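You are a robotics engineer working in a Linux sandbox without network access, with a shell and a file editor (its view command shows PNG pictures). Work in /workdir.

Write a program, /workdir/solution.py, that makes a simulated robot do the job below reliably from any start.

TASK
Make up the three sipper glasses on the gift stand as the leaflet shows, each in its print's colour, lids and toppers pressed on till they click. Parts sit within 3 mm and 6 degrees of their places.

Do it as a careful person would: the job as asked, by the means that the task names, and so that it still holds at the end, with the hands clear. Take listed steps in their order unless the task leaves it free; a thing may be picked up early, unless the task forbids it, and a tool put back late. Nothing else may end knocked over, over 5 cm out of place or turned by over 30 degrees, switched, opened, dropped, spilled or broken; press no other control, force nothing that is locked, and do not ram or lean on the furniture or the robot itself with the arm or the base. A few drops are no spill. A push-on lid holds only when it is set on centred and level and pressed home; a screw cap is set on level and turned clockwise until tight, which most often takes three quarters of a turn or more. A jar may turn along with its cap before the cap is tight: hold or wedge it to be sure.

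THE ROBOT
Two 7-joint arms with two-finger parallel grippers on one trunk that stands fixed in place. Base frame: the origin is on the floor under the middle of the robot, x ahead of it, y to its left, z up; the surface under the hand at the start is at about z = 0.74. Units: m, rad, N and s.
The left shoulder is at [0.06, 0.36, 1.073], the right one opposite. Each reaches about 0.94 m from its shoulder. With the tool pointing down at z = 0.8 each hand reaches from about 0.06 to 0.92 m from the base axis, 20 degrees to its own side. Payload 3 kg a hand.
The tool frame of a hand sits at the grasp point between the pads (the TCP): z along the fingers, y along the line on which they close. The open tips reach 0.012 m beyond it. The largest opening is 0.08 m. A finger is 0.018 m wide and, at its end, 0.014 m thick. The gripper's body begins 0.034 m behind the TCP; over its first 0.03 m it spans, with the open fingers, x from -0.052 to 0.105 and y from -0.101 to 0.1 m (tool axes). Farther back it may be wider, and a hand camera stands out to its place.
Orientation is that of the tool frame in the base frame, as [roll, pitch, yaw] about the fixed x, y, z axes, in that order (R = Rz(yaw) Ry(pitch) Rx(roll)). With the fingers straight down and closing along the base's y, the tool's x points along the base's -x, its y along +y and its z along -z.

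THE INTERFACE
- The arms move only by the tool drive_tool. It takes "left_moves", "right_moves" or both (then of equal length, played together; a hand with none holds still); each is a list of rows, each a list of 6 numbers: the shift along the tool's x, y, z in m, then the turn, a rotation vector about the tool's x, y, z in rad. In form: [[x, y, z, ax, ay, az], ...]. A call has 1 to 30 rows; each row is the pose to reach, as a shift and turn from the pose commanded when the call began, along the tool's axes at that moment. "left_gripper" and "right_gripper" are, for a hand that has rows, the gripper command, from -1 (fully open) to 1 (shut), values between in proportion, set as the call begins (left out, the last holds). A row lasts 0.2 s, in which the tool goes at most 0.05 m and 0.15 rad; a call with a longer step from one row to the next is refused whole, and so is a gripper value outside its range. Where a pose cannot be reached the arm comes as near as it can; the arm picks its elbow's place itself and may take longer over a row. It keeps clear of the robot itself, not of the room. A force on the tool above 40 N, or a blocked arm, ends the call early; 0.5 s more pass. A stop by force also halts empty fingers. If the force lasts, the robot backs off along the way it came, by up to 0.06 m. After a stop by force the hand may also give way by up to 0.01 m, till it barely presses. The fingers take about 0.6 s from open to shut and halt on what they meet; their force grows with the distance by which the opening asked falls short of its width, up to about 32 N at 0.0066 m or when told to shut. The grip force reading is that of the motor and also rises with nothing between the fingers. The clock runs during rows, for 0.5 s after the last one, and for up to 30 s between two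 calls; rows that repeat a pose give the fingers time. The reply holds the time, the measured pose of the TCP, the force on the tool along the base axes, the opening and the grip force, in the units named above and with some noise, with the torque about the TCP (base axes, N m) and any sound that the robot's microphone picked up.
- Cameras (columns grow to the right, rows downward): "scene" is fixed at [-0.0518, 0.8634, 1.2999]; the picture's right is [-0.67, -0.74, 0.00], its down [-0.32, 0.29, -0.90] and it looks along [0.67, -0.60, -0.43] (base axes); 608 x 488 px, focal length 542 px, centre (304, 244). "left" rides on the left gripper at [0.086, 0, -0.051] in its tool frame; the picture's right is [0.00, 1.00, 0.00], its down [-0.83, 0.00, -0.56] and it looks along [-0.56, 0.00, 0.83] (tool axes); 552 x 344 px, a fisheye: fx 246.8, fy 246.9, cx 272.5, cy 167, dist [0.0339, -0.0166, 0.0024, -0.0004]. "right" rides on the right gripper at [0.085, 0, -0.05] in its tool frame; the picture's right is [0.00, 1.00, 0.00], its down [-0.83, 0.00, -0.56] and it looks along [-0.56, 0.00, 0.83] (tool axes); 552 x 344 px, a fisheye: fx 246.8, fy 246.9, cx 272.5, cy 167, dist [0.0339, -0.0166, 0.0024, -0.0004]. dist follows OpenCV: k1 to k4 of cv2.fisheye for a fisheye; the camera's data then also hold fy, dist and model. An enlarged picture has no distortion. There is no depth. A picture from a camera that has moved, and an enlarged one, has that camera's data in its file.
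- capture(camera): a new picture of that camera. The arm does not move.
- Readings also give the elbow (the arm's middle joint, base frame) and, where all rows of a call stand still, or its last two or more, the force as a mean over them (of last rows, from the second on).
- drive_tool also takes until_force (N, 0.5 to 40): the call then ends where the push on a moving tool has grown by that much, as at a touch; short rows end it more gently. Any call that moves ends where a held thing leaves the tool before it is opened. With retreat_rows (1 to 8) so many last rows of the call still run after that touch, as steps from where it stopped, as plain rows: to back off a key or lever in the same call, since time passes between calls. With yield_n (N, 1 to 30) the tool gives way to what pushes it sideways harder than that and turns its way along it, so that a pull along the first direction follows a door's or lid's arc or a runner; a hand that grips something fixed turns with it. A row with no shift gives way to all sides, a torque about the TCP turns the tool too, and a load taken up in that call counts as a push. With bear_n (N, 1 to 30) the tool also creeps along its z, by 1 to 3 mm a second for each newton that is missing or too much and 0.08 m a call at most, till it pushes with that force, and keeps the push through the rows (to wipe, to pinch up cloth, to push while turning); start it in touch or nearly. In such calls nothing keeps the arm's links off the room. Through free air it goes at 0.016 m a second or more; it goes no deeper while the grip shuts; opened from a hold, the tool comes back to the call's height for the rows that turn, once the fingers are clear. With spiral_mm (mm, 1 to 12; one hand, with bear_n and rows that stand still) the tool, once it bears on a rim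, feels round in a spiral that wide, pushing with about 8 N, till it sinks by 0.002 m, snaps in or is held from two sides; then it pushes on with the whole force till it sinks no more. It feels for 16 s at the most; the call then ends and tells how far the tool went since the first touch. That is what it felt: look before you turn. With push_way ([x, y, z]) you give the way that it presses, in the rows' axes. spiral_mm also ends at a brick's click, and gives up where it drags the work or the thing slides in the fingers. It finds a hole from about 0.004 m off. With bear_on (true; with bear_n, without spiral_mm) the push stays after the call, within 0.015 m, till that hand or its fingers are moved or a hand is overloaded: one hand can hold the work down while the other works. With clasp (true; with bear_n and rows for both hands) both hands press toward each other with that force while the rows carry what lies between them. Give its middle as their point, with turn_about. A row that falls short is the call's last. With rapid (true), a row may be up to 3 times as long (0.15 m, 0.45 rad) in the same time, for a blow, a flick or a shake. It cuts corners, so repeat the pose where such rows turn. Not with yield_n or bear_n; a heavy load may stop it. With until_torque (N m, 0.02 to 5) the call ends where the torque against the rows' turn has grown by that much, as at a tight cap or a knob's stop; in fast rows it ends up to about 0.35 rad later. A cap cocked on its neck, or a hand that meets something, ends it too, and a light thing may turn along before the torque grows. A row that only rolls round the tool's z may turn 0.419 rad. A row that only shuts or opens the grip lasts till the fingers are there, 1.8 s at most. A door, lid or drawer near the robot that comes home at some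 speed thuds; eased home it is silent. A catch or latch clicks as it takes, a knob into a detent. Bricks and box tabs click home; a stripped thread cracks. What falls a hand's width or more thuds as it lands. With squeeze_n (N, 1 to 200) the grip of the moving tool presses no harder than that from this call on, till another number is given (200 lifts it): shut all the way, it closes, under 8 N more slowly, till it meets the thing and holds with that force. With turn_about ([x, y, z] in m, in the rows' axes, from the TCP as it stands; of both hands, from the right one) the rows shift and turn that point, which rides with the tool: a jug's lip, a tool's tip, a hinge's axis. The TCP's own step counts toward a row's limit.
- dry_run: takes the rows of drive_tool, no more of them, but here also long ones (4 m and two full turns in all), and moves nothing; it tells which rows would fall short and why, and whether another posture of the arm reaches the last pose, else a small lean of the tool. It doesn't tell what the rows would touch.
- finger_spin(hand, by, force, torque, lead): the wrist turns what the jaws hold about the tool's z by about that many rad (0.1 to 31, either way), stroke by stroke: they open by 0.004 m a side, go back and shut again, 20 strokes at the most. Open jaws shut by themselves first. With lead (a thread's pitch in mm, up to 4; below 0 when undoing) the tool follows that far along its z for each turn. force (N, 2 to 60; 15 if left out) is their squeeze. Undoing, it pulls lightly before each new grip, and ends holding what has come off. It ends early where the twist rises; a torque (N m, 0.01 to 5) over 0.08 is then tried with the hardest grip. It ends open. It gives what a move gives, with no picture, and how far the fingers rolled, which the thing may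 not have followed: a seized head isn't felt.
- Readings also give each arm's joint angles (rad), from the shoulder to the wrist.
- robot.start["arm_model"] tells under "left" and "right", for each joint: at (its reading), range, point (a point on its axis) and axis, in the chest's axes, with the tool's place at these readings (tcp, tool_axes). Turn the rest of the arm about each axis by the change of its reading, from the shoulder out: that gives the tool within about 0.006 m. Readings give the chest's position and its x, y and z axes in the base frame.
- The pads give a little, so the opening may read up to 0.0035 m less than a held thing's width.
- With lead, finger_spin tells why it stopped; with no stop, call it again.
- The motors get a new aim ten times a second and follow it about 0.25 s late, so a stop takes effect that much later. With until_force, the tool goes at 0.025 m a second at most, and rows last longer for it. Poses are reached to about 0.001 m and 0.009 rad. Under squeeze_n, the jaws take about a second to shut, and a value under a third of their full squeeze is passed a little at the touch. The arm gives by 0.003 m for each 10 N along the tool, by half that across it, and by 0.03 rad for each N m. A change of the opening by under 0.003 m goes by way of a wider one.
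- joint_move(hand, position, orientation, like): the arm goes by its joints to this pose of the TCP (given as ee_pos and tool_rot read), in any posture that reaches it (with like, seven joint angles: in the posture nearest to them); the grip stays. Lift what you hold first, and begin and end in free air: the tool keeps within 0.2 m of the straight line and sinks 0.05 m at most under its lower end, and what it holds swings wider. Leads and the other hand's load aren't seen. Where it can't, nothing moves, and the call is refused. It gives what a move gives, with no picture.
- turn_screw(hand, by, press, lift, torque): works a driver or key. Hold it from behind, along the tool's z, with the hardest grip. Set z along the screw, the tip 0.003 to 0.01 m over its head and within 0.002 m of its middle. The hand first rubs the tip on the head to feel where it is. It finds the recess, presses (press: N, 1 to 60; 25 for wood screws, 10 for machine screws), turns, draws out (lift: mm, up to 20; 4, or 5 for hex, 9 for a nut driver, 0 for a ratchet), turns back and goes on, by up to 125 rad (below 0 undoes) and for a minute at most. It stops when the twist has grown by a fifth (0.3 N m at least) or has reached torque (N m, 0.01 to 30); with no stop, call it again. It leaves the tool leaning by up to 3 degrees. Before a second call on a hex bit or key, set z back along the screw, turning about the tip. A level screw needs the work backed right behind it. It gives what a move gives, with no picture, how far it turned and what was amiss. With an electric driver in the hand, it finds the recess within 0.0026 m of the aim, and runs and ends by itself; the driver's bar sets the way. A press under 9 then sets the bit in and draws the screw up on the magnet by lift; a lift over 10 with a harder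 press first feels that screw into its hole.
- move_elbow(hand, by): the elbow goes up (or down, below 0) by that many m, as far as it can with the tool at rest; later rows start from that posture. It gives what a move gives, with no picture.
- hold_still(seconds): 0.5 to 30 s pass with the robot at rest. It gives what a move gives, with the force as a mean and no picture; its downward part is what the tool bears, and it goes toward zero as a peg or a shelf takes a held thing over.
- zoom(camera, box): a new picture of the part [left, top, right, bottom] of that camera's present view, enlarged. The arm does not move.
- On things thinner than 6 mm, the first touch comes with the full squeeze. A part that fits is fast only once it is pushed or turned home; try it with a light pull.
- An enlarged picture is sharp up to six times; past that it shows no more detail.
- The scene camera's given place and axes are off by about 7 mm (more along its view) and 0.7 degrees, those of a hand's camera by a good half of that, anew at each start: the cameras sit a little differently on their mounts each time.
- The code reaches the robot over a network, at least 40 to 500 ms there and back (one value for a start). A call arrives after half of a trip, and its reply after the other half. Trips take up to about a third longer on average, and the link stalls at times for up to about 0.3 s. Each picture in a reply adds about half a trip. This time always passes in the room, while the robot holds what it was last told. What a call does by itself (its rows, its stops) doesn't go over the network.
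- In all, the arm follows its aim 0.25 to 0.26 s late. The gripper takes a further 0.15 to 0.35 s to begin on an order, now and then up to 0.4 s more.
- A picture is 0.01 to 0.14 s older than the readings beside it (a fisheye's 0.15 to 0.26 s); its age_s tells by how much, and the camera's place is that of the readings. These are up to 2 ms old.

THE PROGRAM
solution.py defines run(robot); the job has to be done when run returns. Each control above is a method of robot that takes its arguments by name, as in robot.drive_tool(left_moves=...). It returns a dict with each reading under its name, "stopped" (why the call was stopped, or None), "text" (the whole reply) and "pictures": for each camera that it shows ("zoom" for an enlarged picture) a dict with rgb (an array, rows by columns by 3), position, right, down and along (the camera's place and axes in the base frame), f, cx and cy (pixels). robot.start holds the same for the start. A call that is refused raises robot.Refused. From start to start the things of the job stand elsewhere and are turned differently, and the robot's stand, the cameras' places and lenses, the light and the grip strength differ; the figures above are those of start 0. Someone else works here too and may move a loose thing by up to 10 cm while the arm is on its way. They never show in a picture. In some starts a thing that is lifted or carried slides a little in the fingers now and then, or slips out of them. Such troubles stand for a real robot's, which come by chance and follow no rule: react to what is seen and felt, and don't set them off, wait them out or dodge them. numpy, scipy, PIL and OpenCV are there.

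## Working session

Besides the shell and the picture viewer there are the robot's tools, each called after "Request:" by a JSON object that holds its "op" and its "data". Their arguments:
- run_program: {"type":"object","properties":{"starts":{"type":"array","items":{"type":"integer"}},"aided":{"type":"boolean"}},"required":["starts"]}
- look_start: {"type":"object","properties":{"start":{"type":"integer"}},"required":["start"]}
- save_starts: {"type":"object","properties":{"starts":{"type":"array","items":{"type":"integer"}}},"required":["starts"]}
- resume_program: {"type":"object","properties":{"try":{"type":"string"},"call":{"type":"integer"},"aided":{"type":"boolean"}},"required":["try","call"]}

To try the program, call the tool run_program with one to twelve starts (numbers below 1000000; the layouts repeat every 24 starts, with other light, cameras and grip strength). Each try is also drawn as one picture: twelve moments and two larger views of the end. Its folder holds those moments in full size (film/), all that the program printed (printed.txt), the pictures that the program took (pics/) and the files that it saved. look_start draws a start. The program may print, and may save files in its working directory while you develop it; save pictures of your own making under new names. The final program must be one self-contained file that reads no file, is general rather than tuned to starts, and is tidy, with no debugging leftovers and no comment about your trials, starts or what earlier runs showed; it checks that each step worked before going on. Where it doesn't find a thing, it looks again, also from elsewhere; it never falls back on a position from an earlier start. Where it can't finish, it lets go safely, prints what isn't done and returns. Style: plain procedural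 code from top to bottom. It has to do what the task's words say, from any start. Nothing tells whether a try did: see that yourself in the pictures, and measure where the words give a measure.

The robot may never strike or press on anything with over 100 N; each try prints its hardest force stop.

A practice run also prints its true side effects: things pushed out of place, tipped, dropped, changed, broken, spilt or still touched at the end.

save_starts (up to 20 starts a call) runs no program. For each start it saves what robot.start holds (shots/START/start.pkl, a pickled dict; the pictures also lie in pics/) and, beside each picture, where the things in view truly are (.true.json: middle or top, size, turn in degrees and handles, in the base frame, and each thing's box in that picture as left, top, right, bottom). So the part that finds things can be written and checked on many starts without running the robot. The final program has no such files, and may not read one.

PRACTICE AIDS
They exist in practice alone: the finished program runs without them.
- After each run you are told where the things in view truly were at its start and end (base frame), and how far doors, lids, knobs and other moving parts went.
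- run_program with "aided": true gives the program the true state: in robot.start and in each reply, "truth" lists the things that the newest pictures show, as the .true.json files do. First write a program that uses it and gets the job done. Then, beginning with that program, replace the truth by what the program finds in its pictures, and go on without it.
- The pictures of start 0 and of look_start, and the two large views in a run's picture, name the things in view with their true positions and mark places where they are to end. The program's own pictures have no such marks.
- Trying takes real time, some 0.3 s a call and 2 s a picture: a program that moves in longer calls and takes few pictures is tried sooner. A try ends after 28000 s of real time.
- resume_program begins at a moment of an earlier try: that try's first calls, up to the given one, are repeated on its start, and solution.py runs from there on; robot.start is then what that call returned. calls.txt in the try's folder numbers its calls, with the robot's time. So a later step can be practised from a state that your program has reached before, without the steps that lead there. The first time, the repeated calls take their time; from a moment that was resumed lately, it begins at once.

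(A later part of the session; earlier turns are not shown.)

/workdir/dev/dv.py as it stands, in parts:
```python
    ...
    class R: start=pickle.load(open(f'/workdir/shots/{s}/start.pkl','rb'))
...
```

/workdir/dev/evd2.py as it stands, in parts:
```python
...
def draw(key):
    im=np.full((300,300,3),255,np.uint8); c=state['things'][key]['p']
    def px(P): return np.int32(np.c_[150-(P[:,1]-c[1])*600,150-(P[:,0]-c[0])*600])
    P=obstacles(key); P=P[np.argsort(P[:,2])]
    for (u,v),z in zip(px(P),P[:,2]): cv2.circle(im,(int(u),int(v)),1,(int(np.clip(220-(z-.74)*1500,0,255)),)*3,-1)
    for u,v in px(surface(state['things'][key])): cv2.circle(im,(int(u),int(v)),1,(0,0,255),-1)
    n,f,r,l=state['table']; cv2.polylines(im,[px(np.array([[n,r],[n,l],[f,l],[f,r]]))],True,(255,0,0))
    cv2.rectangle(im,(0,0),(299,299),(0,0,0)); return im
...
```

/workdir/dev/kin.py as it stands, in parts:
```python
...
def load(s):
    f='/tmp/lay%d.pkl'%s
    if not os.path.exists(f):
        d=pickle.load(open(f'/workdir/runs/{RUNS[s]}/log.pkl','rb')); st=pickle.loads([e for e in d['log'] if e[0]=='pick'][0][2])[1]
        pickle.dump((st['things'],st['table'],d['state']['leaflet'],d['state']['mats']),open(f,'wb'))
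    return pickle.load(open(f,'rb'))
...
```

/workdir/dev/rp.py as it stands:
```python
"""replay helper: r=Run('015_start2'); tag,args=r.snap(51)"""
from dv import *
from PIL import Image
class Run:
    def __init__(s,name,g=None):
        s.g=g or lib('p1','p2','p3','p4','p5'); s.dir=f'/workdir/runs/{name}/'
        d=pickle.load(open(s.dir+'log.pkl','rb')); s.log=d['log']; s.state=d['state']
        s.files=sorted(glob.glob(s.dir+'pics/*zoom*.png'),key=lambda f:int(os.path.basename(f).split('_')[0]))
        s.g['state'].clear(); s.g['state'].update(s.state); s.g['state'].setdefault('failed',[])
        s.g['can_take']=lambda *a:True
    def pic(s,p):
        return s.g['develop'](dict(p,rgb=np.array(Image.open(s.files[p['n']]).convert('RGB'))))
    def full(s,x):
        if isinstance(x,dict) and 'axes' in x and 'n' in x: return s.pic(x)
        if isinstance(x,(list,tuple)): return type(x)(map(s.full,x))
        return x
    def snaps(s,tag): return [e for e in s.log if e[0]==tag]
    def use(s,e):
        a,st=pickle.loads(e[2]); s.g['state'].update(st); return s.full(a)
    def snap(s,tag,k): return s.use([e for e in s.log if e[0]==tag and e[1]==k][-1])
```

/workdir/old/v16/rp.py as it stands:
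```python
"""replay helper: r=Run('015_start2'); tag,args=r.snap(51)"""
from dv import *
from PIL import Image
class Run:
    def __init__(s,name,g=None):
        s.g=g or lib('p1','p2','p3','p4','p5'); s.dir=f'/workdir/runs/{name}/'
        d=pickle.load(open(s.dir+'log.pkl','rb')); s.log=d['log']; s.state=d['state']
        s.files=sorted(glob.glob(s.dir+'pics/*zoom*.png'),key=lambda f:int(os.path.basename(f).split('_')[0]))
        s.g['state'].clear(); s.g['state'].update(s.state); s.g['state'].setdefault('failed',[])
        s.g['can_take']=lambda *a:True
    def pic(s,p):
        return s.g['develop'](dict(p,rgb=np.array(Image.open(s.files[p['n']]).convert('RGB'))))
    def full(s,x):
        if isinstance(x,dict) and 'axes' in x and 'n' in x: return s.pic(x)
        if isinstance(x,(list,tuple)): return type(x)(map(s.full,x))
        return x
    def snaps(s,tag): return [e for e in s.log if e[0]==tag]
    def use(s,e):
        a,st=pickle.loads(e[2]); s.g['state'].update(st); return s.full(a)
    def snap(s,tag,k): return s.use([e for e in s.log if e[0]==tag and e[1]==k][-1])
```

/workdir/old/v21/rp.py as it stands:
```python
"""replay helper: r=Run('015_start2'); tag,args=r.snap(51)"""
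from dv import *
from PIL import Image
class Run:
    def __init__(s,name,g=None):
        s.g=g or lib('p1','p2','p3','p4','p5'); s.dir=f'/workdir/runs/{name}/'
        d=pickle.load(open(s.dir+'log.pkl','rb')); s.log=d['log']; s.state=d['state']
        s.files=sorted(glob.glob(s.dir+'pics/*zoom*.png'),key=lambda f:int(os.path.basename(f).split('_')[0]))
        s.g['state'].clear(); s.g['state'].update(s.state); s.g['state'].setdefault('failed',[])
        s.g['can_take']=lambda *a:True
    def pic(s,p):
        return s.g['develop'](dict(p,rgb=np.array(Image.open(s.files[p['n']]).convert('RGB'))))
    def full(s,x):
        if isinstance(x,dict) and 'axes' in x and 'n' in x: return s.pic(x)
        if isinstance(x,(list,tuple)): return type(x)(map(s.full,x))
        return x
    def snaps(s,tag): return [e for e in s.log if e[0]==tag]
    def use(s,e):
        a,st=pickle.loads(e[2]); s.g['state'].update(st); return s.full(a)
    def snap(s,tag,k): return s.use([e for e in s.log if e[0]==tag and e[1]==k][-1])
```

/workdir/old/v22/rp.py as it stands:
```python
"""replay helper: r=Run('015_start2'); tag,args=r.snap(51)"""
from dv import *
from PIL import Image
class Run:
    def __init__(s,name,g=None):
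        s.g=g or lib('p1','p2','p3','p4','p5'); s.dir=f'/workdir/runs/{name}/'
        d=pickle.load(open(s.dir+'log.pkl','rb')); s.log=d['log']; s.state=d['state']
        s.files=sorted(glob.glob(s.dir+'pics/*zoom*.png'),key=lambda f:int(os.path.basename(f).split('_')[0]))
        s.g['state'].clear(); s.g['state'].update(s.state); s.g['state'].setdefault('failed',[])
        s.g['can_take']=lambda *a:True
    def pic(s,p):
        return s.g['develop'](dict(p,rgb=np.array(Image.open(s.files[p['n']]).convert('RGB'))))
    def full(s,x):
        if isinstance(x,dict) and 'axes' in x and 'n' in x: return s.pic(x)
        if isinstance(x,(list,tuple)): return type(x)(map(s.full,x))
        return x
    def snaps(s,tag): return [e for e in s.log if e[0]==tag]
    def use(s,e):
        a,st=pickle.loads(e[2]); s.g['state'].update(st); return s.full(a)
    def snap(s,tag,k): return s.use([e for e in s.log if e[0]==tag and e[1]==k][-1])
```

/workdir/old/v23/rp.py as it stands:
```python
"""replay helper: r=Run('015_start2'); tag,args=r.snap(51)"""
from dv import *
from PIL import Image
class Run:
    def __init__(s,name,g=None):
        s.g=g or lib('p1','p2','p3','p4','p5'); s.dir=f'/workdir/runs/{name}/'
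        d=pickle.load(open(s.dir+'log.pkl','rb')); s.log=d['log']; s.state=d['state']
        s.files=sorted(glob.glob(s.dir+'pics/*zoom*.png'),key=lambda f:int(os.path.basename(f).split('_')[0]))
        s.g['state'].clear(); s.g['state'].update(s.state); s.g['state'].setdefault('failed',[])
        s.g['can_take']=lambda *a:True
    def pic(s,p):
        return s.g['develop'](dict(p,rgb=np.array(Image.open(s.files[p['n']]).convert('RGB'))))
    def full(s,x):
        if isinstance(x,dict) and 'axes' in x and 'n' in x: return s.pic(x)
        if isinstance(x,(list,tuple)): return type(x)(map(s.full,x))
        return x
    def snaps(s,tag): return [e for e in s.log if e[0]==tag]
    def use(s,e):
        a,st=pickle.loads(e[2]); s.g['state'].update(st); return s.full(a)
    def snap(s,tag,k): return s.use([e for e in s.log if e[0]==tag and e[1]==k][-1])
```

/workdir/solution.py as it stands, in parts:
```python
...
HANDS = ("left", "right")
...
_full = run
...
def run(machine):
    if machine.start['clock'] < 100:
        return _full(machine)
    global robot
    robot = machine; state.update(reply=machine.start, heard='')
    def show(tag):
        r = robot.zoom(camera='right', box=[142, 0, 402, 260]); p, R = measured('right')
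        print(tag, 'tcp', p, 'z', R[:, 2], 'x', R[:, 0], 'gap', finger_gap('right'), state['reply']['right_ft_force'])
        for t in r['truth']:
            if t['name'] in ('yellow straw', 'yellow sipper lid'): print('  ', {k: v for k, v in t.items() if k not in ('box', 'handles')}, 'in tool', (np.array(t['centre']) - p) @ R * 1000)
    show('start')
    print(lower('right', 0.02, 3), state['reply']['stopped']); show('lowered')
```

Request:
{"op": "resume_program", "data": {"try": "039_start129", "call": 612, "aided": true}}

```text
start 129: the program ran to its end; ended at 864 s after 3 calls; force stops 0; side effects: gs yellow straw is still touched; picture: runs/040_start129/film.png
truly, at the start (base frame, m): gift stand middle [0.616, 0.085, 0.749], turned -90.0 degrees; purple glass boot middle [0.745, 0.471, 0.756], turned -72.0 degrees; sipper glass middle [0.489, 0.528, 0.765], turned 174.0 degrees; purple straw middle [0.66, -0.313, 0.815], turned -1.0 degrees; pink glass boot middle [0.737, 0.202, 0.751], turned -117.0 degrees; sipper glass middle [0.436, 0.188, 0.783], turned 77.0 degrees; pink straw middle [0.48, -0.31, 0.815], turned -1.0 degrees; yellow glass boot middle [0.495, 0.064, 0.751], turned 114.0 degrees; sipper glass middle [0.588, 0.534, 0.765], turned 180.0 degrees; yellow straw middle [0.57, -0.312, 0.815], turned -1.0 degrees; purple sipper lid middle [0.518, 0.169, 0.749], turned -171.0 degrees; purple straw topper middle [0.599, -0.271, 0.758], turned -10.0 degrees; pink sipper lid middle [0.733, 0.105, 0.749], turned -44.0 degrees; pink straw topper middle [0.78, -0.271, 0.749], turned 67.0 degrees; yellow sipper lid middle [0.658, -0.129, 0.758], turned 147.0 degrees; yellow straw topper middle [0.471, -0.087, 0.749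], turned 45.0 degrees
truly, at the end (base frame, m): gift stand middle [0.616, 0.085, 0.749], turned -90.0 degrees; purple glass boot middle [0.615, 0.166, 0.763], turned -144.0 degrees; sipper glass middle [0.615, 0.166, 0.798], turned -115.0 degrees; purple straw middle [0.615, 0.165, 0.826], turned 44.0 degrees; pink glass boot middle [0.616, 0.086, 0.763], turned -117.0 degrees; sipper glass middle [0.615, 0.086, 0.798], turned 63.0 degrees; pink straw middle [0.615, 0.086, 0.826], turned 30.0 degrees; yellow glass boot middle [0.617, 0.003, 0.763], turned 127.0 degrees; sipper glass middle [0.618, 0.003, 0.798], turned -71.0 degrees; yellow straw middle [0.615, -0.001, 0.918], turned 30.0 degrees; purple sipper lid middle [0.615, 0.166, 0.843], turned 174.0 degrees; purple straw topper middle [0.599, -0.271, 0.758], turned -10.0 degrees; pink sipper lid middle [0.615, 0.086, 0.843], turned 67.0 degrees; pink straw topper middle [0.78, -0.271, 0.749], turned 67.0 degrees; yellow sipper lid middle [0.618, 0.003, 0.843], turned 131.0 degrees; yellow straw topper middle [0.471, -0.087, 0.749], turned 45.0 degrees
start tcp [ 0.6124 -0.0033  0.98  ] z [ 0.0288  0.0311 -0.9991] x [-0.5758 -0.8165 -0.042 ] gap 0.0073 [0.2, 0.6, -0.1]
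   {'name': 'yellow straw', 'centre': [0.614, -0.001, 0.924], 'size': [0.008, 0.008, 0.132], 'yaw': 30.0, 'tilt': 3, 'foot_top_z': [0.858, 0.99]} in tool [-0.4479  0.3315 56.0673]
   {'name': 'yellow sipper lid', 'centre': [0.618, 0.003, 0.843], 'size': [0.053, 0.053, 0.018], 'yaw': 131.0, 'tilt': 0, 'foot_top_z': [0.834, 0.852]} in tool [ -2.6162  -0.1783 137.234 ]
True stopped in row 7 (right hand): the force on the tool changed by as much as was asked; the commanded pose now lies on the row's line, as far along as the tool got
lowered tcp [ 0.6133 -0.0032  0.974 ] z [ 0.0288  0.0311 -0.9991] x [-0.5758 -0.8165 -0.042 ] gap 0.0073 [-0.5, -0.2, 1.1]
   {'name': 'yellow straw', 'centre': [0.615, -0.001, 0.918], 'size': [0.008, 0.008, 0.132], 'yaw': 30.0, 'tilt': 3, 'foot_top_z': [0.852, 0.984]} in tool [-0.4239  0.1921 56.067 ]
   {'name': 'yellow sipper lid', 'centre': [0.618, 0.003, 0.843], 'size': [0.053, 0.053, 0.018], 'yaw': 131.0, 'tilt': 0, 'foot_top_z': [0.834, 0.852]} in tool [ -2.2683   0.4659 131.2104]
```

Request:
{"op": "resume_program", "data": {"try": "038_start110", "call": 1, "aided": true}}

```text
start 110: the program crashed; ended at 2 s after 0 calls; force stops 0; side effects: none; picture: runs/041_start110/film.png
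truly, at the start (base frame, m): gift stand middle [0.541, 0.093, 0.749], turned 103.0 degrees; purple glass boot middle [0.591, 0.295, 0.76], turned 173.0 degrees; sipper glass middle [0.698, 0.427, 0.792], turned -52.0 degrees; purple straw middle [0.736, -0.275, 0.815], turned 0.0 degrees; pink glass boot middle [0.863, 0.329, 0.751], turned 43.0 degrees; sipper glass middle [0.539, 0.536, 0.765], turned 179.0 degrees; pink straw middle [0.556, -0.275, 0.815], turned 0.0 degrees; yellow glass boot middle [0.743, 0.14, 0.751], turned 7.0 degrees; sipper glass middle [0.682, 0.285, 0.792], turned 102.0 degrees; yellow straw middle [0.646, -0.275, 0.815], turned 0.0 degrees; purple sipper lid middle [0.79, -0.2, 0.755], turned -100.0 degrees; purple straw topper middle [0.496, -0.129, 0.749], turned 154.0 degrees; pink sipper lid middle [0.619, -0.194, 0.758], turned 50.0 degrees; pink straw topper middle [0.871, -0.326, 0.749], turned 0.0 degrees; yellow sipper lid middle [0.724, -0.081, 0.755], turned -57.0 degrees; yellow straw topper middle [0.548, -0.144, 0.758], turned -90.0 degrees
truly, at the end (base frame, m): gift stand middle [0.541, 0.093, 0.749], turned 103.0 degrees; purple glass boot middle [0.591, 0.295, 0.76], turned 173.0 degrees; sipper glass middle [0.698, 0.427, 0.792], turned -52.0 degrees; purple straw middle [0.736, -0.275, 0.815], turned 0.0 degrees; pink glass boot middle [0.863, 0.329, 0.751], turned 43.0 degrees; sipper glass middle [0.539, 0.536, 0.765], turned 179.0 degrees; pink straw middle [0.556, -0.275, 0.815], turned 0.0 degrees; yellow glass boot middle [0.743, 0.14, 0.751], turned 7.0 degrees; sipper glass middle [0.682, 0.285, 0.792], turned 102.0 degrees; yellow straw middle [0.646, -0.275, 0.815], turned 0.0 degrees; purple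 sipper lid middle [0.79, -0.2, 0.755], turned -100.0 degrees; purple straw topper middle [0.496, -0.129, 0.749], turned 154.0 degrees; pink sipper lid middle [0.619, -0.194, 0.758], turned 50.0 degrees; pink straw topper middle [0.871, -0.326, 0.749], turned 0.0 degrees; yellow sipper lid middle [0.724, -0.081, 0.755], turned -57.0 degrees; yellow straw topper middle [0.548, -0.144, 0.758], turned -90.0 degrees
Traceback (most recent call last):
  File "solution.py", line 1972, in _
    try: g(_Rob(machine))
         ~^^^^^^^^^^^^^^^
  File "solution.py", line 1789, in run
    begin(machine)
    ~~~~~^^^^^^^^^
  File "solution.py", line 265, in begin
    lens = state["lens"][hand] = robot.start["pictures"][hand]
                                 ~~~~~~~~~~~~~~~~~~~~~~~^^^^^^
KeyError: 'left'

Traceback (most recent call last):
  File "solution.py", line 1998, in run
    return _full(machine)
  File "solution.py", line 1842, in <lambda>
    globals()[name] = lambda *a, **k: f(g, *a, **k)
                                      ~^^^^^^^^^^^^
  File "solution.py", line 1974, in _
    _p('!  END', len(state['done']), 'pics', _D['n'], 'dry', _D.get('dry'), 'elbow', _D.get('move_elbow'), 'jm', _D.get('joint_move'), 'MB', __import__('resource').getrusage(0).ru_maxrss // 1024)
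                     ~~~~~^^^^^^^^
KeyError: 'done'
```

```bash
cd /workdir && python3 - <<'P'
s=open('solution.py').read()
s=s.replace("""    if machine.start['clock'] < 100:
        return _full(machine)""","""    if machine.start['clock'] < 100:
        machine.start['pictures'] = {h: machine.capture(camera=h)['pictures'][h] for h in HANDS}
        return _full(machine)""")
open('solution.py','w').write(s)
P
```

```text
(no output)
```

Request:
{"op": "resume_program", "data": {"try": "038_start110", "call": 1, "aided": true}}

```text
start 110: the program ran to its end; ended at 213 s after 108 calls; force stops 0; side effects: none; picture: runs/042_start110/film.png
truly, at the start (base frame, m): gift stand middle [0.541, 0.093, 0.749], turned 103.0 degrees; purple glass boot middle [0.591, 0.295, 0.76], turned 173.0 degrees; sipper glass middle [0.698, 0.427, 0.792], turned -52.0 degrees; purple straw middle [0.736, -0.275, 0.815], turned 0.0 degrees; pink glass boot middle [0.863, 0.329, 0.751], turned 43.0 degrees; sipper glass middle [0.539, 0.536, 0.765], turned 179.0 degrees; pink straw middle [0.556, -0.275, 0.815], turned 0.0 degrees; yellow glass boot middle [0.743, 0.14, 0.751], turned 7.0 degrees; sipper glass middle [0.682, 0.285, 0.792], turned 102.0 degrees; yellow straw middle [0.646, -0.275, 0.815], turned 0.0 degrees; purple sipper lid middle [0.79, -0.2, 0.755], turned -100.0 degrees; purple straw topper middle [0.496, -0.129, 0.749], turned 154.0 degrees; pink sipper lid middle [0.619, -0.194, 0.758], turned 50.0 degrees; pink straw topper middle [0.871, -0.326, 0.749], turned 0.0 degrees; yellow sipper lid middle [0.724, -0.081, 0.755], turned -57.0 degrees; yellow straw topper middle [0.548, -0.144, 0.758], turned -90.0 degrees
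truly, at the end (base frame, m): gift stand middle [0.541, 0.093, 0.749], turned 103.0 degrees; purple glass boot middle [0.591, 0.295, 0.76], turned 173.0 degrees; sipper glass middle [0.698, 0.427, 0.792], turned -52.0 degrees; purple straw middle [0.736, -0.275, 0.815], turned 0.0 degrees; pink glass boot middle [0.863, 0.329, 0.751], turned 43.0 degrees; sipper glass middle [0.539, 0.536, 0.765], turned 179.0 degrees; pink straw middle [0.556, -0.275, 0.815], turned 0.0 degrees; yellow glass boot middle [0.743, 0.14, 0.751], turned 7.0 degrees; sipper glass middle [0.682, 0.285, 0.792], turned 102.0 degrees; yellow straw middle [0.646, -0.275, 0.815], turned 0.0 degrees; purple sipper lid middle [0.79, -0.2, 0.755], turned -100.0 degrees; purple straw topper middle [0.496, -0.129, 0.749], turned 154.0 degrees; pink sipper lid middle [0.619, -0.194, 0.758], turned 50.0 degrees; pink straw topper middle [0.871, -0.326, 0.749], turned 0.0 degrees; yellow sipper lid middle [0.724, -0.081, 0.755], turned -57.0 degrees; yellow straw topper middle [0.548, -0.144, 0.758], turned -90.0 degrees
Not done: the pink boot is not in its place.
Not done: the yellow boot is not in its place.
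Not done: the purple glass is not in its place.
Not done: the pink glass is not in its place.
Not done: the yellow glass is not in its place.
Not done: the purple lid is not in its place.
Not done: the pink lid is not in its place.
Not done: the yellow lid is not in its place.
Not done: the purple straw is not in its place.
Not done: the pink straw is not in its place.
Not done: the yellow straw is not in its place.
Not done: the purple topper is not in its place.
Not done: the pink topper is not in its place.
Not done: the yellow topper is not in its place.
```

```bash
cd /workdir && cp old/v30/solution.py solution.py; cut -c1-230 runs/042_start110/log.txt; cat dev/dv.py | head -30
```

```text
layout 9 /workdir/runs/042_start110 {}
 111   91 mount left True [-0.8  1.8 -0.3] [-0.09  0.3   0.21] n 8 res [0.3 0.6 1.2] pur boot sc56 tilt0.9 err[ 0.5 -0.4  0. ]/0 [0.59 0.29 0.76]
 154  129 mount right True [ 2.1 -2.8  4.2] [-0.29  0.06  0.16] n 8 res [0.2 0.7 0.9] pin lid sc67 tilt2.2 err[ 0.3 -1.4 -1.9]/0 [ 0.62 -0.2   0.76]
 212  173   examine left - glass sc74 tilt0.2 err[ 0.1 -0.8 -0.2]/0 moved 1.1 d001
 212  173    marks [  6.   7. 255.]
 212  173    marks [  4.   1. 286.]
 218  179   examine left - glass sc90 tilt0.1 err[ 0.3 -0.8 -0.7]/0 moved 0.8 d002
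 218  179    marks [148.  12. 116.]
 218  179    marks [177.  30.  64.]
 228  185   examine left - glass sc56 tilt90.5 err[ 0.2 -0.6 -0.6]/90 moved 0.4 d003
 228  185    marks [  0. 211.  11.]
 228  185    marks [ 0.  5. 13.]
 228  185 stock [ 0.446  1.136 -0.562  0.582] missing [] s-:62 lpu:50/20 lpi:60 lye:82/20 bpu:55 bpi:53 bye:53 spu:67 spi:63 sye:47 tpu:56 tpi:54 tye:49 gye:74 gpu:90 gpi:56/90
 232  192 PICK ('boot', 'pink') 
 233  192 plan ['left', 'right'] [0.8636 0.3279 0.7509] ('left', array([0.8639, 0.3278, 0.7621]), '-22/-8', np.float64(0.6998882061059254), ('stand', None))
 248  204   examine left pin boot sc48 tilt0.6 err[ 0.9 -0.7  0.1]/0 moved 0.6 d004
 251  204 plan ['left'] [0.8639 0.3283 0.7511] ('left', array([0.8641, 0.3283, 0.7625]), '-27/-9', np.float64(0.6980475264085608), ('stand', None))
 251  204 job left [0.8641 0.3283 0.7625] ('stand', None)
 255  212 !  END 1 pics 34 dry 8 elbow None jm 7 MB 341
import sys,pickle,glob,time,importlib,os
import numpy as np,cv2
sys.path.insert(0,'/workdir/dev')
from mont import mont
np.set_printoptions(precision=4,suppress=True,linewidth=160)
def lib(*parts):
    g={}
    src='\n\n'.join(open(f'/workdir/dev/{p}.py').read().strip('\n')+'\n' for p in parts)
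    fn=f'/tmp/_lib{os.getpid()%2}.py'
    open(fn,'w').write(src)
    exec(compile(src,fn,'exec'),g); return g
def load(g,s,run='011'):
    d=pickle.load(open(f'/workdir/runs/{run}_start{s}/data.pkl','rb'))
    for p in d['log']: p['rgb']=cv2.imdecode(p['png'],1)
    class R: start=pickle.load(open(f'/workdir/shots/{s}/start.pkl','rb'))
    g['begin'](R)
    return d
KIND={'glass boot':'boot','sipper lid':'lid','straw topper':'topper','straw':'straw','sipper glass':'glass','gift stand':'stand'}
def kind(t):
    for k,v in KIND.items():
        if t['name'].endswith(k): return v
def colour(t):
    c=t['name'].split()[0]
    return c if c in('purple','pink','yellow') else None
def draw(g,pic,items,gain=1.3,others=(),size=6):
    im=np.clip(pic['rgb']*gain,0,255).astype(np.uint8).copy()
    for part in items:
        for u in g['outline'](pic,part,others)[1]: cv2.circle(im,(int(u[0]*8),int(u[1]*8)),size,(0,255,0),-1,cv2.LINE_AA,3)
    return im
def label(im,s,y=20):
```

```bash
cd /workdir && cat > dev/raw.py <<'E'
"""pictures of a clean run, with a dbg run's state of the same start"""
from rp import *
import json
def raw(g,d,n,hand,gap):
    j=json.load(open(f'/workdir/runs/{d}/pics/{n:03d}_zoom.json')); pic={k:np.array(v) if isinstance(v,list) else v for k,v in j.items()}
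    pic['rgb']=np.array(Image.open(f'/workdir/runs/{d}/pics/{n:03d}_zoom.png').convert('RGB')); ax=g['camera_axes'](pic)
    off,axes=g['state']['mount'][hand]; R=ax@axes.T
    return g['develop'](dict(pic,hand=hand,axes=ax,gap=gap,pose=(pic['position']-R@off,R)))
E
cat > dev/t110.py <<'E'
from raw import *
r=Run('042_start110'); g=r.g; a=r.use(r.snaps('examine')[-1]); pics0,part,known,res=a
print(res['score'],part['p'],part['score'])
ims=[]
for pair in [None,(163,166),(203,208),(246,250),(441,445)]:
    pics=pics0 if pair is None else [raw(g,'038_start110',n,'left',0.0684) for n in pair]
    g['park']=lambda *a:None; g['look_at']=lambda *a:pics
    t=time.time(); b=g['either_way_up'](pics,part,known)
    f=g['fit'](pics,b,[3,3,3,5,5,5],g['around'](b,known))
    print(pair,'best %.2f'%b['score'],b['p'],'tilt %.1f'%g['tilt'](b),'fit %.2f'%f['score'],'col %.2f'%g['colour_agreement'](pics,b,known),'expl %.2f'%g['edges_explained'](pics,b,known),'still %.2f'%g['fit'](pics[-1:],f,[.5]*6,known)['score'],'examine',(lambda x:x and round(x['score'],2))(g['examine']('left',part,g['tool'](0),known)[0]))
    ims.append(np.vstack([cv2.resize(draw(g,p,[b],size=4),(300,300)) for p in pics]+[cv2.resize(np.dstack([np.uint8(255*g['trust'](pics[1]['sharp']))]*2+[np.uint8(pics[1]['masks']['pink'])*120]),(300,300))]))
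Image.fromarray(np.hstack(ims)).save('/workdir/look/t110.png')
E
cat py; ./py dev/t110.py
```

```text
#!/bin/bash
PYTHONPATH=/workdir/dev:$PYTHONPATH exec python3 "$@"
0.4869745712268123 [0.8636 0.3279 0.7509] 0.5301998112987869
None best 0.49 [0.864  0.3283 0.7511] tilt 0.6 fit 0.55 col 1.00 expl 0.88 still 0.71 examine 0.49
(163, 166) best 0.21 [0.8642 0.3283 0.7507] tilt 0.2 fit 0.41 col 0.75 expl 0.69 still 0.10 examine None
(203, 208) best 0.00 [0.8574 0.3314 0.7481] tilt 1.0 fit 0.02 col 0.30 expl 0.00 still 0.02 examine 0.49
(246, 250) best 0.00 [0.8587 0.3272 0.7482] tilt 1.1 fit 0.02 col 0.28 expl 0.00 still 0.02 examine 0.45
(441, 445) best 0.00 [0.8593 0.3232 0.7478] tilt 2.1 fit 0.02 col 0.25 expl 0.00 still 0.02 examine 0.56
```

View /workdir/look/t110.png

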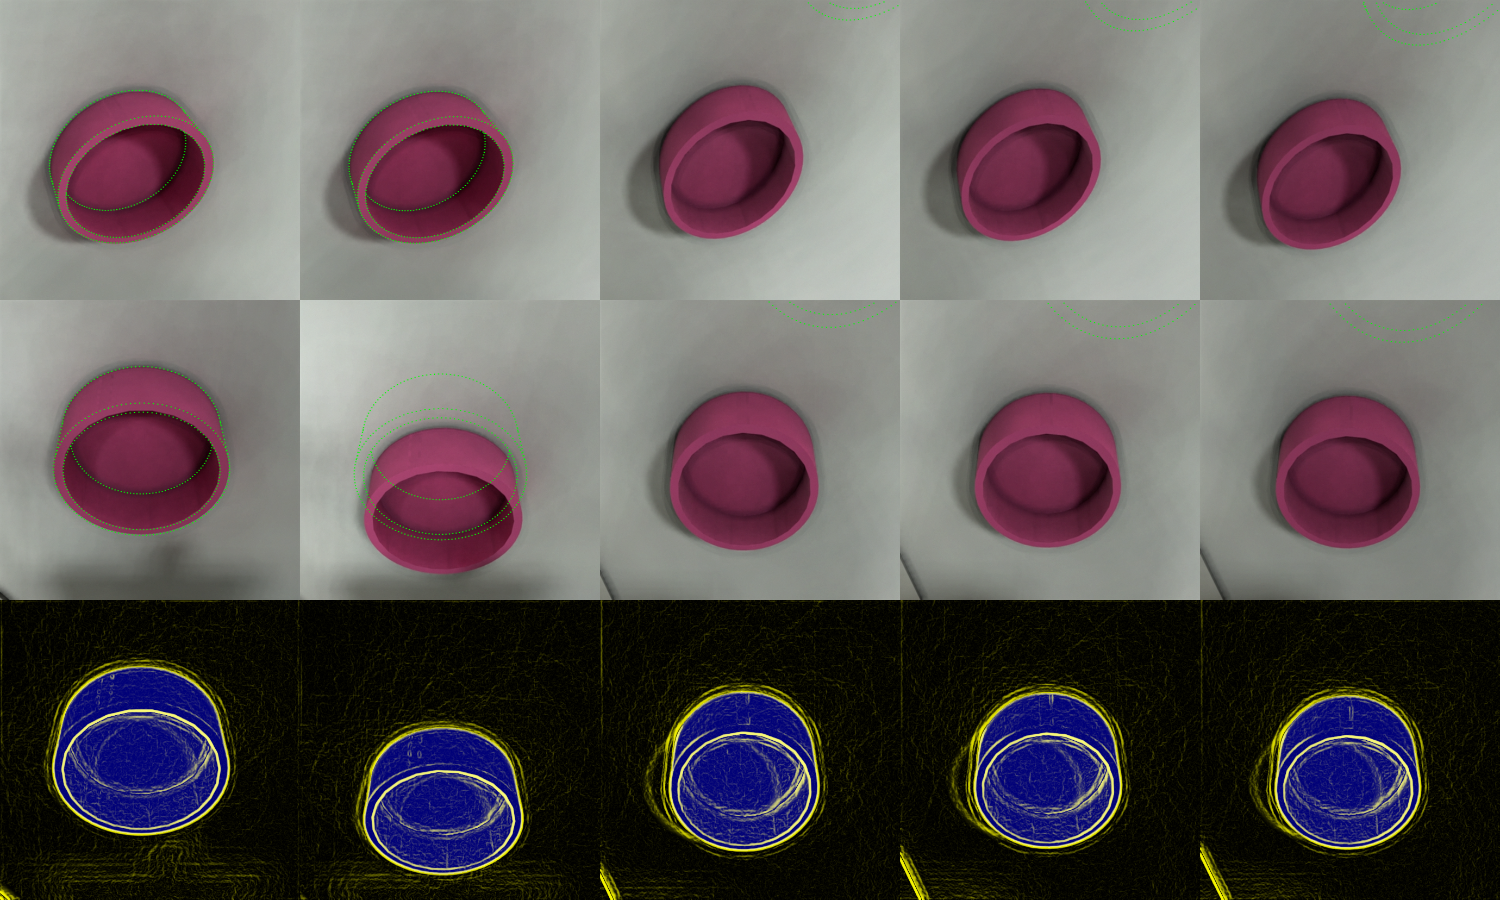

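```bash
cd /workdir && cat > dev/t110b.py <<'E'
from raw import *
r=Run('042_start110'); g=r.g; a=r.use(r.snaps('examine')[-1]); pics0,part,known,res=a
key=('boot','pink'); st=g['state']; st['failed']=[]; st['detours']=0
out=[]
for pair in [(203,208),(246,250),(288,292),(330,334),(372,376),(441,445)]:
    pics=[raw(g,'038_start110',n,'left',0.0684) for n in pair]
    g['park']=lambda *a:None; g['look_at']=lambda *a:pics
    b=g['examine']('left',part,g['tool'](0),known)[0]; st['things'][key]=b; out.append(b)
    t=time.time(); job=g['plan'](key,False,['left'])
    print(pair,b['p'],'tilt %.1f'%g['tilt'](b),'dist %.4f'%np.linalg.norm(b['p']-g['shoulder']('left')),job and (job['pose'][0],g['angle'](job['pose'][1][:,2],-g['UP']).round(),g['stretch']('left',*job['pose']).round(4)),round(time.time()-t,1))
pickle.dump(out,open('/tmp/b110.pkl','wb'))
b=out[0]; pts=g['obstacles'](key)
for pitch in range(-70,71,10):
    for cost,pose in g['grip_poses']('left',b,pitch):
        s=g['stretch']('left',*pose)
        if s<0.718:
            fa=g['forearm_axes']('left',*pose); print(pitch,'stretch %.4f'%s,'wt %d'%np.degrees(g['wrist_turn']('left',*pose)),'out %.2f'%(pose[1][:,2]@fa)[2],'reach',g['reaches']('left',*pose),'room',np.round(g['room']('left',pose,.0684,pts),4),'cost %.1f'%(cost+g['pose_cost']('left',pose,.0684,pts)),((pose[0]-b['p'])*1000).round(1))
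E
./py dev/t110b.py
```

```text
(203, 208) [0.9397 0.3017 0.7514] tilt 0.2 dist 0.9385 None 0.2
(246, 250) [0.9394 0.3017 0.7514] tilt 0.7 dist 0.9382 None 0.2
(288, 292) [0.94   0.302  0.7508] tilt 0.4 dist 0.9389 None 0.2
(330, 334) [0.9399 0.302  0.7509] tilt 0.1 dist 0.9388 None 0.2
(372, 376) [0.9402 0.3022 0.7501] tilt 0.6 dist 0.9394 None 0.2
(441, 445) [0.9395 0.3016 0.7517] tilt 0.3 dist 0.9382 None 0.2
-50 stretch 0.7093 wt 10 out -0.01 reach True room [ 0.0549 -0.0376] cost inf [ 0.   0.  12.8]
-50 stretch 0.7052 wt 10 out 0.02 reach True room [ 0.0511 -0.0401] cost inf [-4.3 -0.5 12.8]
-50 stretch 0.7102 wt 20 out -0.06 reach True room [ 0.0639 -0.024 ] cost inf [ 0.   0.  12.8]
-50 stretch 0.7054 wt 20 out -0.02 reach True room [ 0.0591 -0.0267] cost inf [-5.  -1.5 13. ]
-50 stretch 0.7127 wt 30 out -0.14 reach True room [ 0.0698 -0.0225] cost inf [-1.8 -0.9 12.9]
-50 stretch 0.7058 wt 31 out -0.10 reach True room [ 0.062  -0.0204] cost inf [-8.7 -4.4 15. ]
-50 stretch 0.7143 wt 41 out -0.23 reach False room [ 0.0683 -0.0191] cost inf [-9.1 -6.9 16.3]
-50 stretch 0.7139 wt -39 out -0.22 reach True room [ 0.0529 -0.0201] cost inf [-7.1  6.7 15.5]
-50 stretch 0.7057 wt -29 out -0.08 reach True room [ 0.0473 -0.0209] cost inf [-7.4  4.9 14.6]
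-50 stretch 0.7125 wt -29 out -0.13 reach True room [ 0.0465 -0.0225] cost inf [-0.9  0.6 12.9]
-50 stretch 0.7099 wt -19 out -0.05 reach True room [ 0.0442 -0.0256] cost inf [ 0.   0.  12.9]
-50 stretch 0.7054 wt -19 out -0.02 reach True room [ 0.0433 -0.0281] cost inf [-4.6  2.  12.9]
-50 stretch 0.7093 wt -9 out -0.00 reach True room [ 0.0451 -0.0391] cost inf [ 0.   0.  12.9]
-50 stretch 0.7052 wt -9 out 0.03 reach True room [ 0.0428 -0.0416] cost inf [-4.3  1.  12.9]
-50 stretch 0.7095 wt 0 out 0.01 reach True room [ 0.0483 -0.0445] cost inf [ 0.   0.  12.8]
-50 stretch 0.7051 wt 0 out 0.04 reach True room [ 0.045  -0.0472] cost inf [-4.6  0.3 12.8]
-40 stretch 0.7047 wt 10 out -0.19 reach True room [ 0.0471 -0.0081] cost inf [-8.3 -1.  14. ]
-40 stretch 0.7123 wt 10 out -0.25 reach True room [ 0.0543 -0.0043] cost inf [-0.5 -0.1 13.2]
-40 stretch 0.7048 wt 20 out -0.23 reach True room [ 0.0523 -0.0004] cost inf [-11.   -3.3  15.3]
-40 stretch 0.7124 wt 20 out -0.28 reach True room [ 0.0602 -0.0025] cost inf [-3.4 -1.1 13.2]
-40 stretch 0.7129 wt 31 out -0.33 reach True room [ 0.062  -0.0008] cost inf [-8.5 -4.3 14.9]
-40 stretch 0.7128 wt -29 out -0.33 reach True room [ 0.046  -0.0014] cost inf [-7.1  4.7 14.5]
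-40 stretch 0.7048 wt -19 out -0.22 reach True room [ 0.0414 -0.0007] cost inf [-10.    4.3  15.1]
-40 stretch 0.7123 wt -19 out -0.28 reach True room [ 0.0436 -0.0025] cost inf [-2.8  1.2 13.3]
-40 stretch 0.7047 wt -9 out -0.19 reach True room [ 0.0405 -0.0085] cost inf [-7.9  1.9 13.9]
-40 stretch 0.7123 wt -9 out -0.25 reach True room [ 0.044  -0.0046] cost inf [-0.2  0.1 13.2]
-40 stretch 0.7120 wt 0 out -0.23 reach True room [ 0.0477 -0.0074] cost inf [ 0.   0.  13.2]
-40 stretch 0.7047 wt 0 out -0.18 reach True room [ 0.042  -0.0115] cost inf [-7.4  0.4 13.6]
-30 stretch 0.7109 wt 10 out -0.45 reach True room [0.0426 0.    ] cost inf [-13.4  -1.6  15.9]
-30 stretch 0.7114 wt 21 out -0.47 reach True room [0.0474 0.    ] cost inf [-16.3  -5.   17.4]
-30 stretch 0.7113 wt -19 out -0.47 reach True room [0.0404 0.    ] cost inf [-15.1   6.5  17.1]
-30 stretch 0.7109 wt -9 out -0.44 reach True room [0.0376 0.    ] cost inf [-12.9   3.   15.7]
-30 stretch 0.7109 wt 0 out -0.44 reach True room [0.0387 0.    ] cost inf [-12.3   0.7  15.3]
30 stretch 0.7113 wt -199 out -0.47 reach True room [0.0404 0.    ] cost inf [-15.1   6.5  17.1]
30 stretch 0.7109 wt -189 out -0.44 reach True room [0.0376 0.    ] cost inf [-12.9   3.   15.7]
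30 stretch 0.7109 wt -179 out -0.44 reach True room [0.0387 0.    ] cost inf [-12.3   0.7  15.3]
30 stretch 0.7109 wt -169 out -0.45 reach True room [0.0426 0.    ] cost inf [-13.4  -1.6  15.9]
30 stretch 0.7114 wt -158 out -0.47 reach True room [0.0474 0.    ] cost inf [-16.3  -5.   17.4]
40 stretch 0.7128 wt -209 out -0.33 reach False room [0.046 0.005] cost inf [-7.1  4.7 14.5]
40 stretch 0.7048 wt -199 out -0.22 reach True room [ 0.0414 -0.0002] cost inf [-10.    4.3  15.1]
40 stretch 0.7123 wt -199 out -0.28 reach True room [0.0436 0.    ] cost inf [-2.8  1.2 13.3]
40 stretch 0.7047 wt -189 out -0.19 reach True room [ 0.0405 -0.0085] cost inf [-7.9  1.9 13.9]
40 stretch 0.7123 wt -189 out -0.25 reach True room [ 0.044  -0.0046] cost inf [-0.2  0.1 13.2]
40 stretch 0.7120 wt -179 out -0.23 reach True room [ 0.0477 -0.0074] cost inf [ 0.   0.  13.2]
40 stretch 0.7047 wt -179 out -0.18 reach True room [ 0.042  -0.0115] cost inf [-7.4  0.4 13.6]
40 stretch 0.7047 wt -169 out -0.19 reach True room [ 0.0471 -0.0081] cost inf [-8.3 -1.  14. ]
40 stretch 0.7123 wt -169 out -0.25 reach True room [ 0.0543 -0.0043] cost inf [-0.5 -0.1 13.2]
40 stretch 0.7048 wt -159 out -0.23 reach True room [0.0523 0.    ] cost inf [-11.   -3.3  15.3]
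40 stretch 0.7124 wt -159 out -0.28 reach True room [0.0602 0.    ] cost inf [-3.4 -1.1 13.2]
40 stretch 0.7129 wt -148 out -0.33 reach True room [0.062 0.   ] cost inf [-8.5 -4.3 14.9]
50 stretch 0.7139 wt -219 out -0.22 reach False room [ 0.0529 -0.003 ] cost inf [-7.1  6.7 15.5]
50 stretch 0.7057 wt -209 out -0.08 reach False room [ 0.0473 -0.0163] cost inf [-7.4  4.9 14.6]
50 stretch 0.7125 wt -209 out -0.13 reach False room [ 0.0465 -0.0134] cost inf [-0.9  0.6 12.9]
50 stretch 0.7099 wt -199 out -0.05 reach True room [ 0.0442 -0.0256] cost inf [ 0.   0.  12.9]
50 stretch 0.7054 wt -199 out -0.02 reach True room [ 0.0433 -0.0281] cost inf [-4.6  2.  12.9]
50 stretch 0.7093 wt -189 out -0.00 reach True room [ 0.0451 -0.0391] cost inf [ 0.   0.  12.9]
50 stretch 0.7052 wt -189 out 0.03 reach True room [ 0.0428 -0.0416] cost inf [-4.3  1.  12.9]
50 stretch 0.7095 wt -179 out 0.01 reach True room [ 0.0483 -0.0445] cost inf [ 0.   0.  12.8]
50 stretch 0.7051 wt -179 out 0.04 reach True room [ 0.045  -0.0472] cost inf [-4.6  0.3 12.8]
50 stretch 0.7093 wt -169 out -0.01 reach True room [ 0.0549 -0.0376] cost inf [ 0.   0.  12.8]
50 stretch 0.7052 wt -169 out 0.02 reach True room [ 0.0511 -0.0401] cost inf [-4.3 -0.5 12.8]
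50 stretch 0.7102 wt -159 out -0.06 reach True room [ 0.0639 -0.024 ] cost inf [ 0.   0.  12.8]
50 stretch 0.7054 wt -159 out -0.02 reach True room [ 0.0591 -0.0267] cost inf [-5.  -1.5 13. ]
50 stretch 0.7127 wt -149 out -0.14 reach True room [ 0.0698 -0.0097] cost inf [-1.8 -0.9 12.9]
50 stretch 0.7058 wt -148 out -0.10 reach True room [ 0.062  -0.0115] cost inf [-8.7 -4.4 15. ]
50 stretch 0.7143 wt -138 out -0.23 reach False room [0.0683 0.    ] cost inf [-9.1 -6.9 16.3]
```

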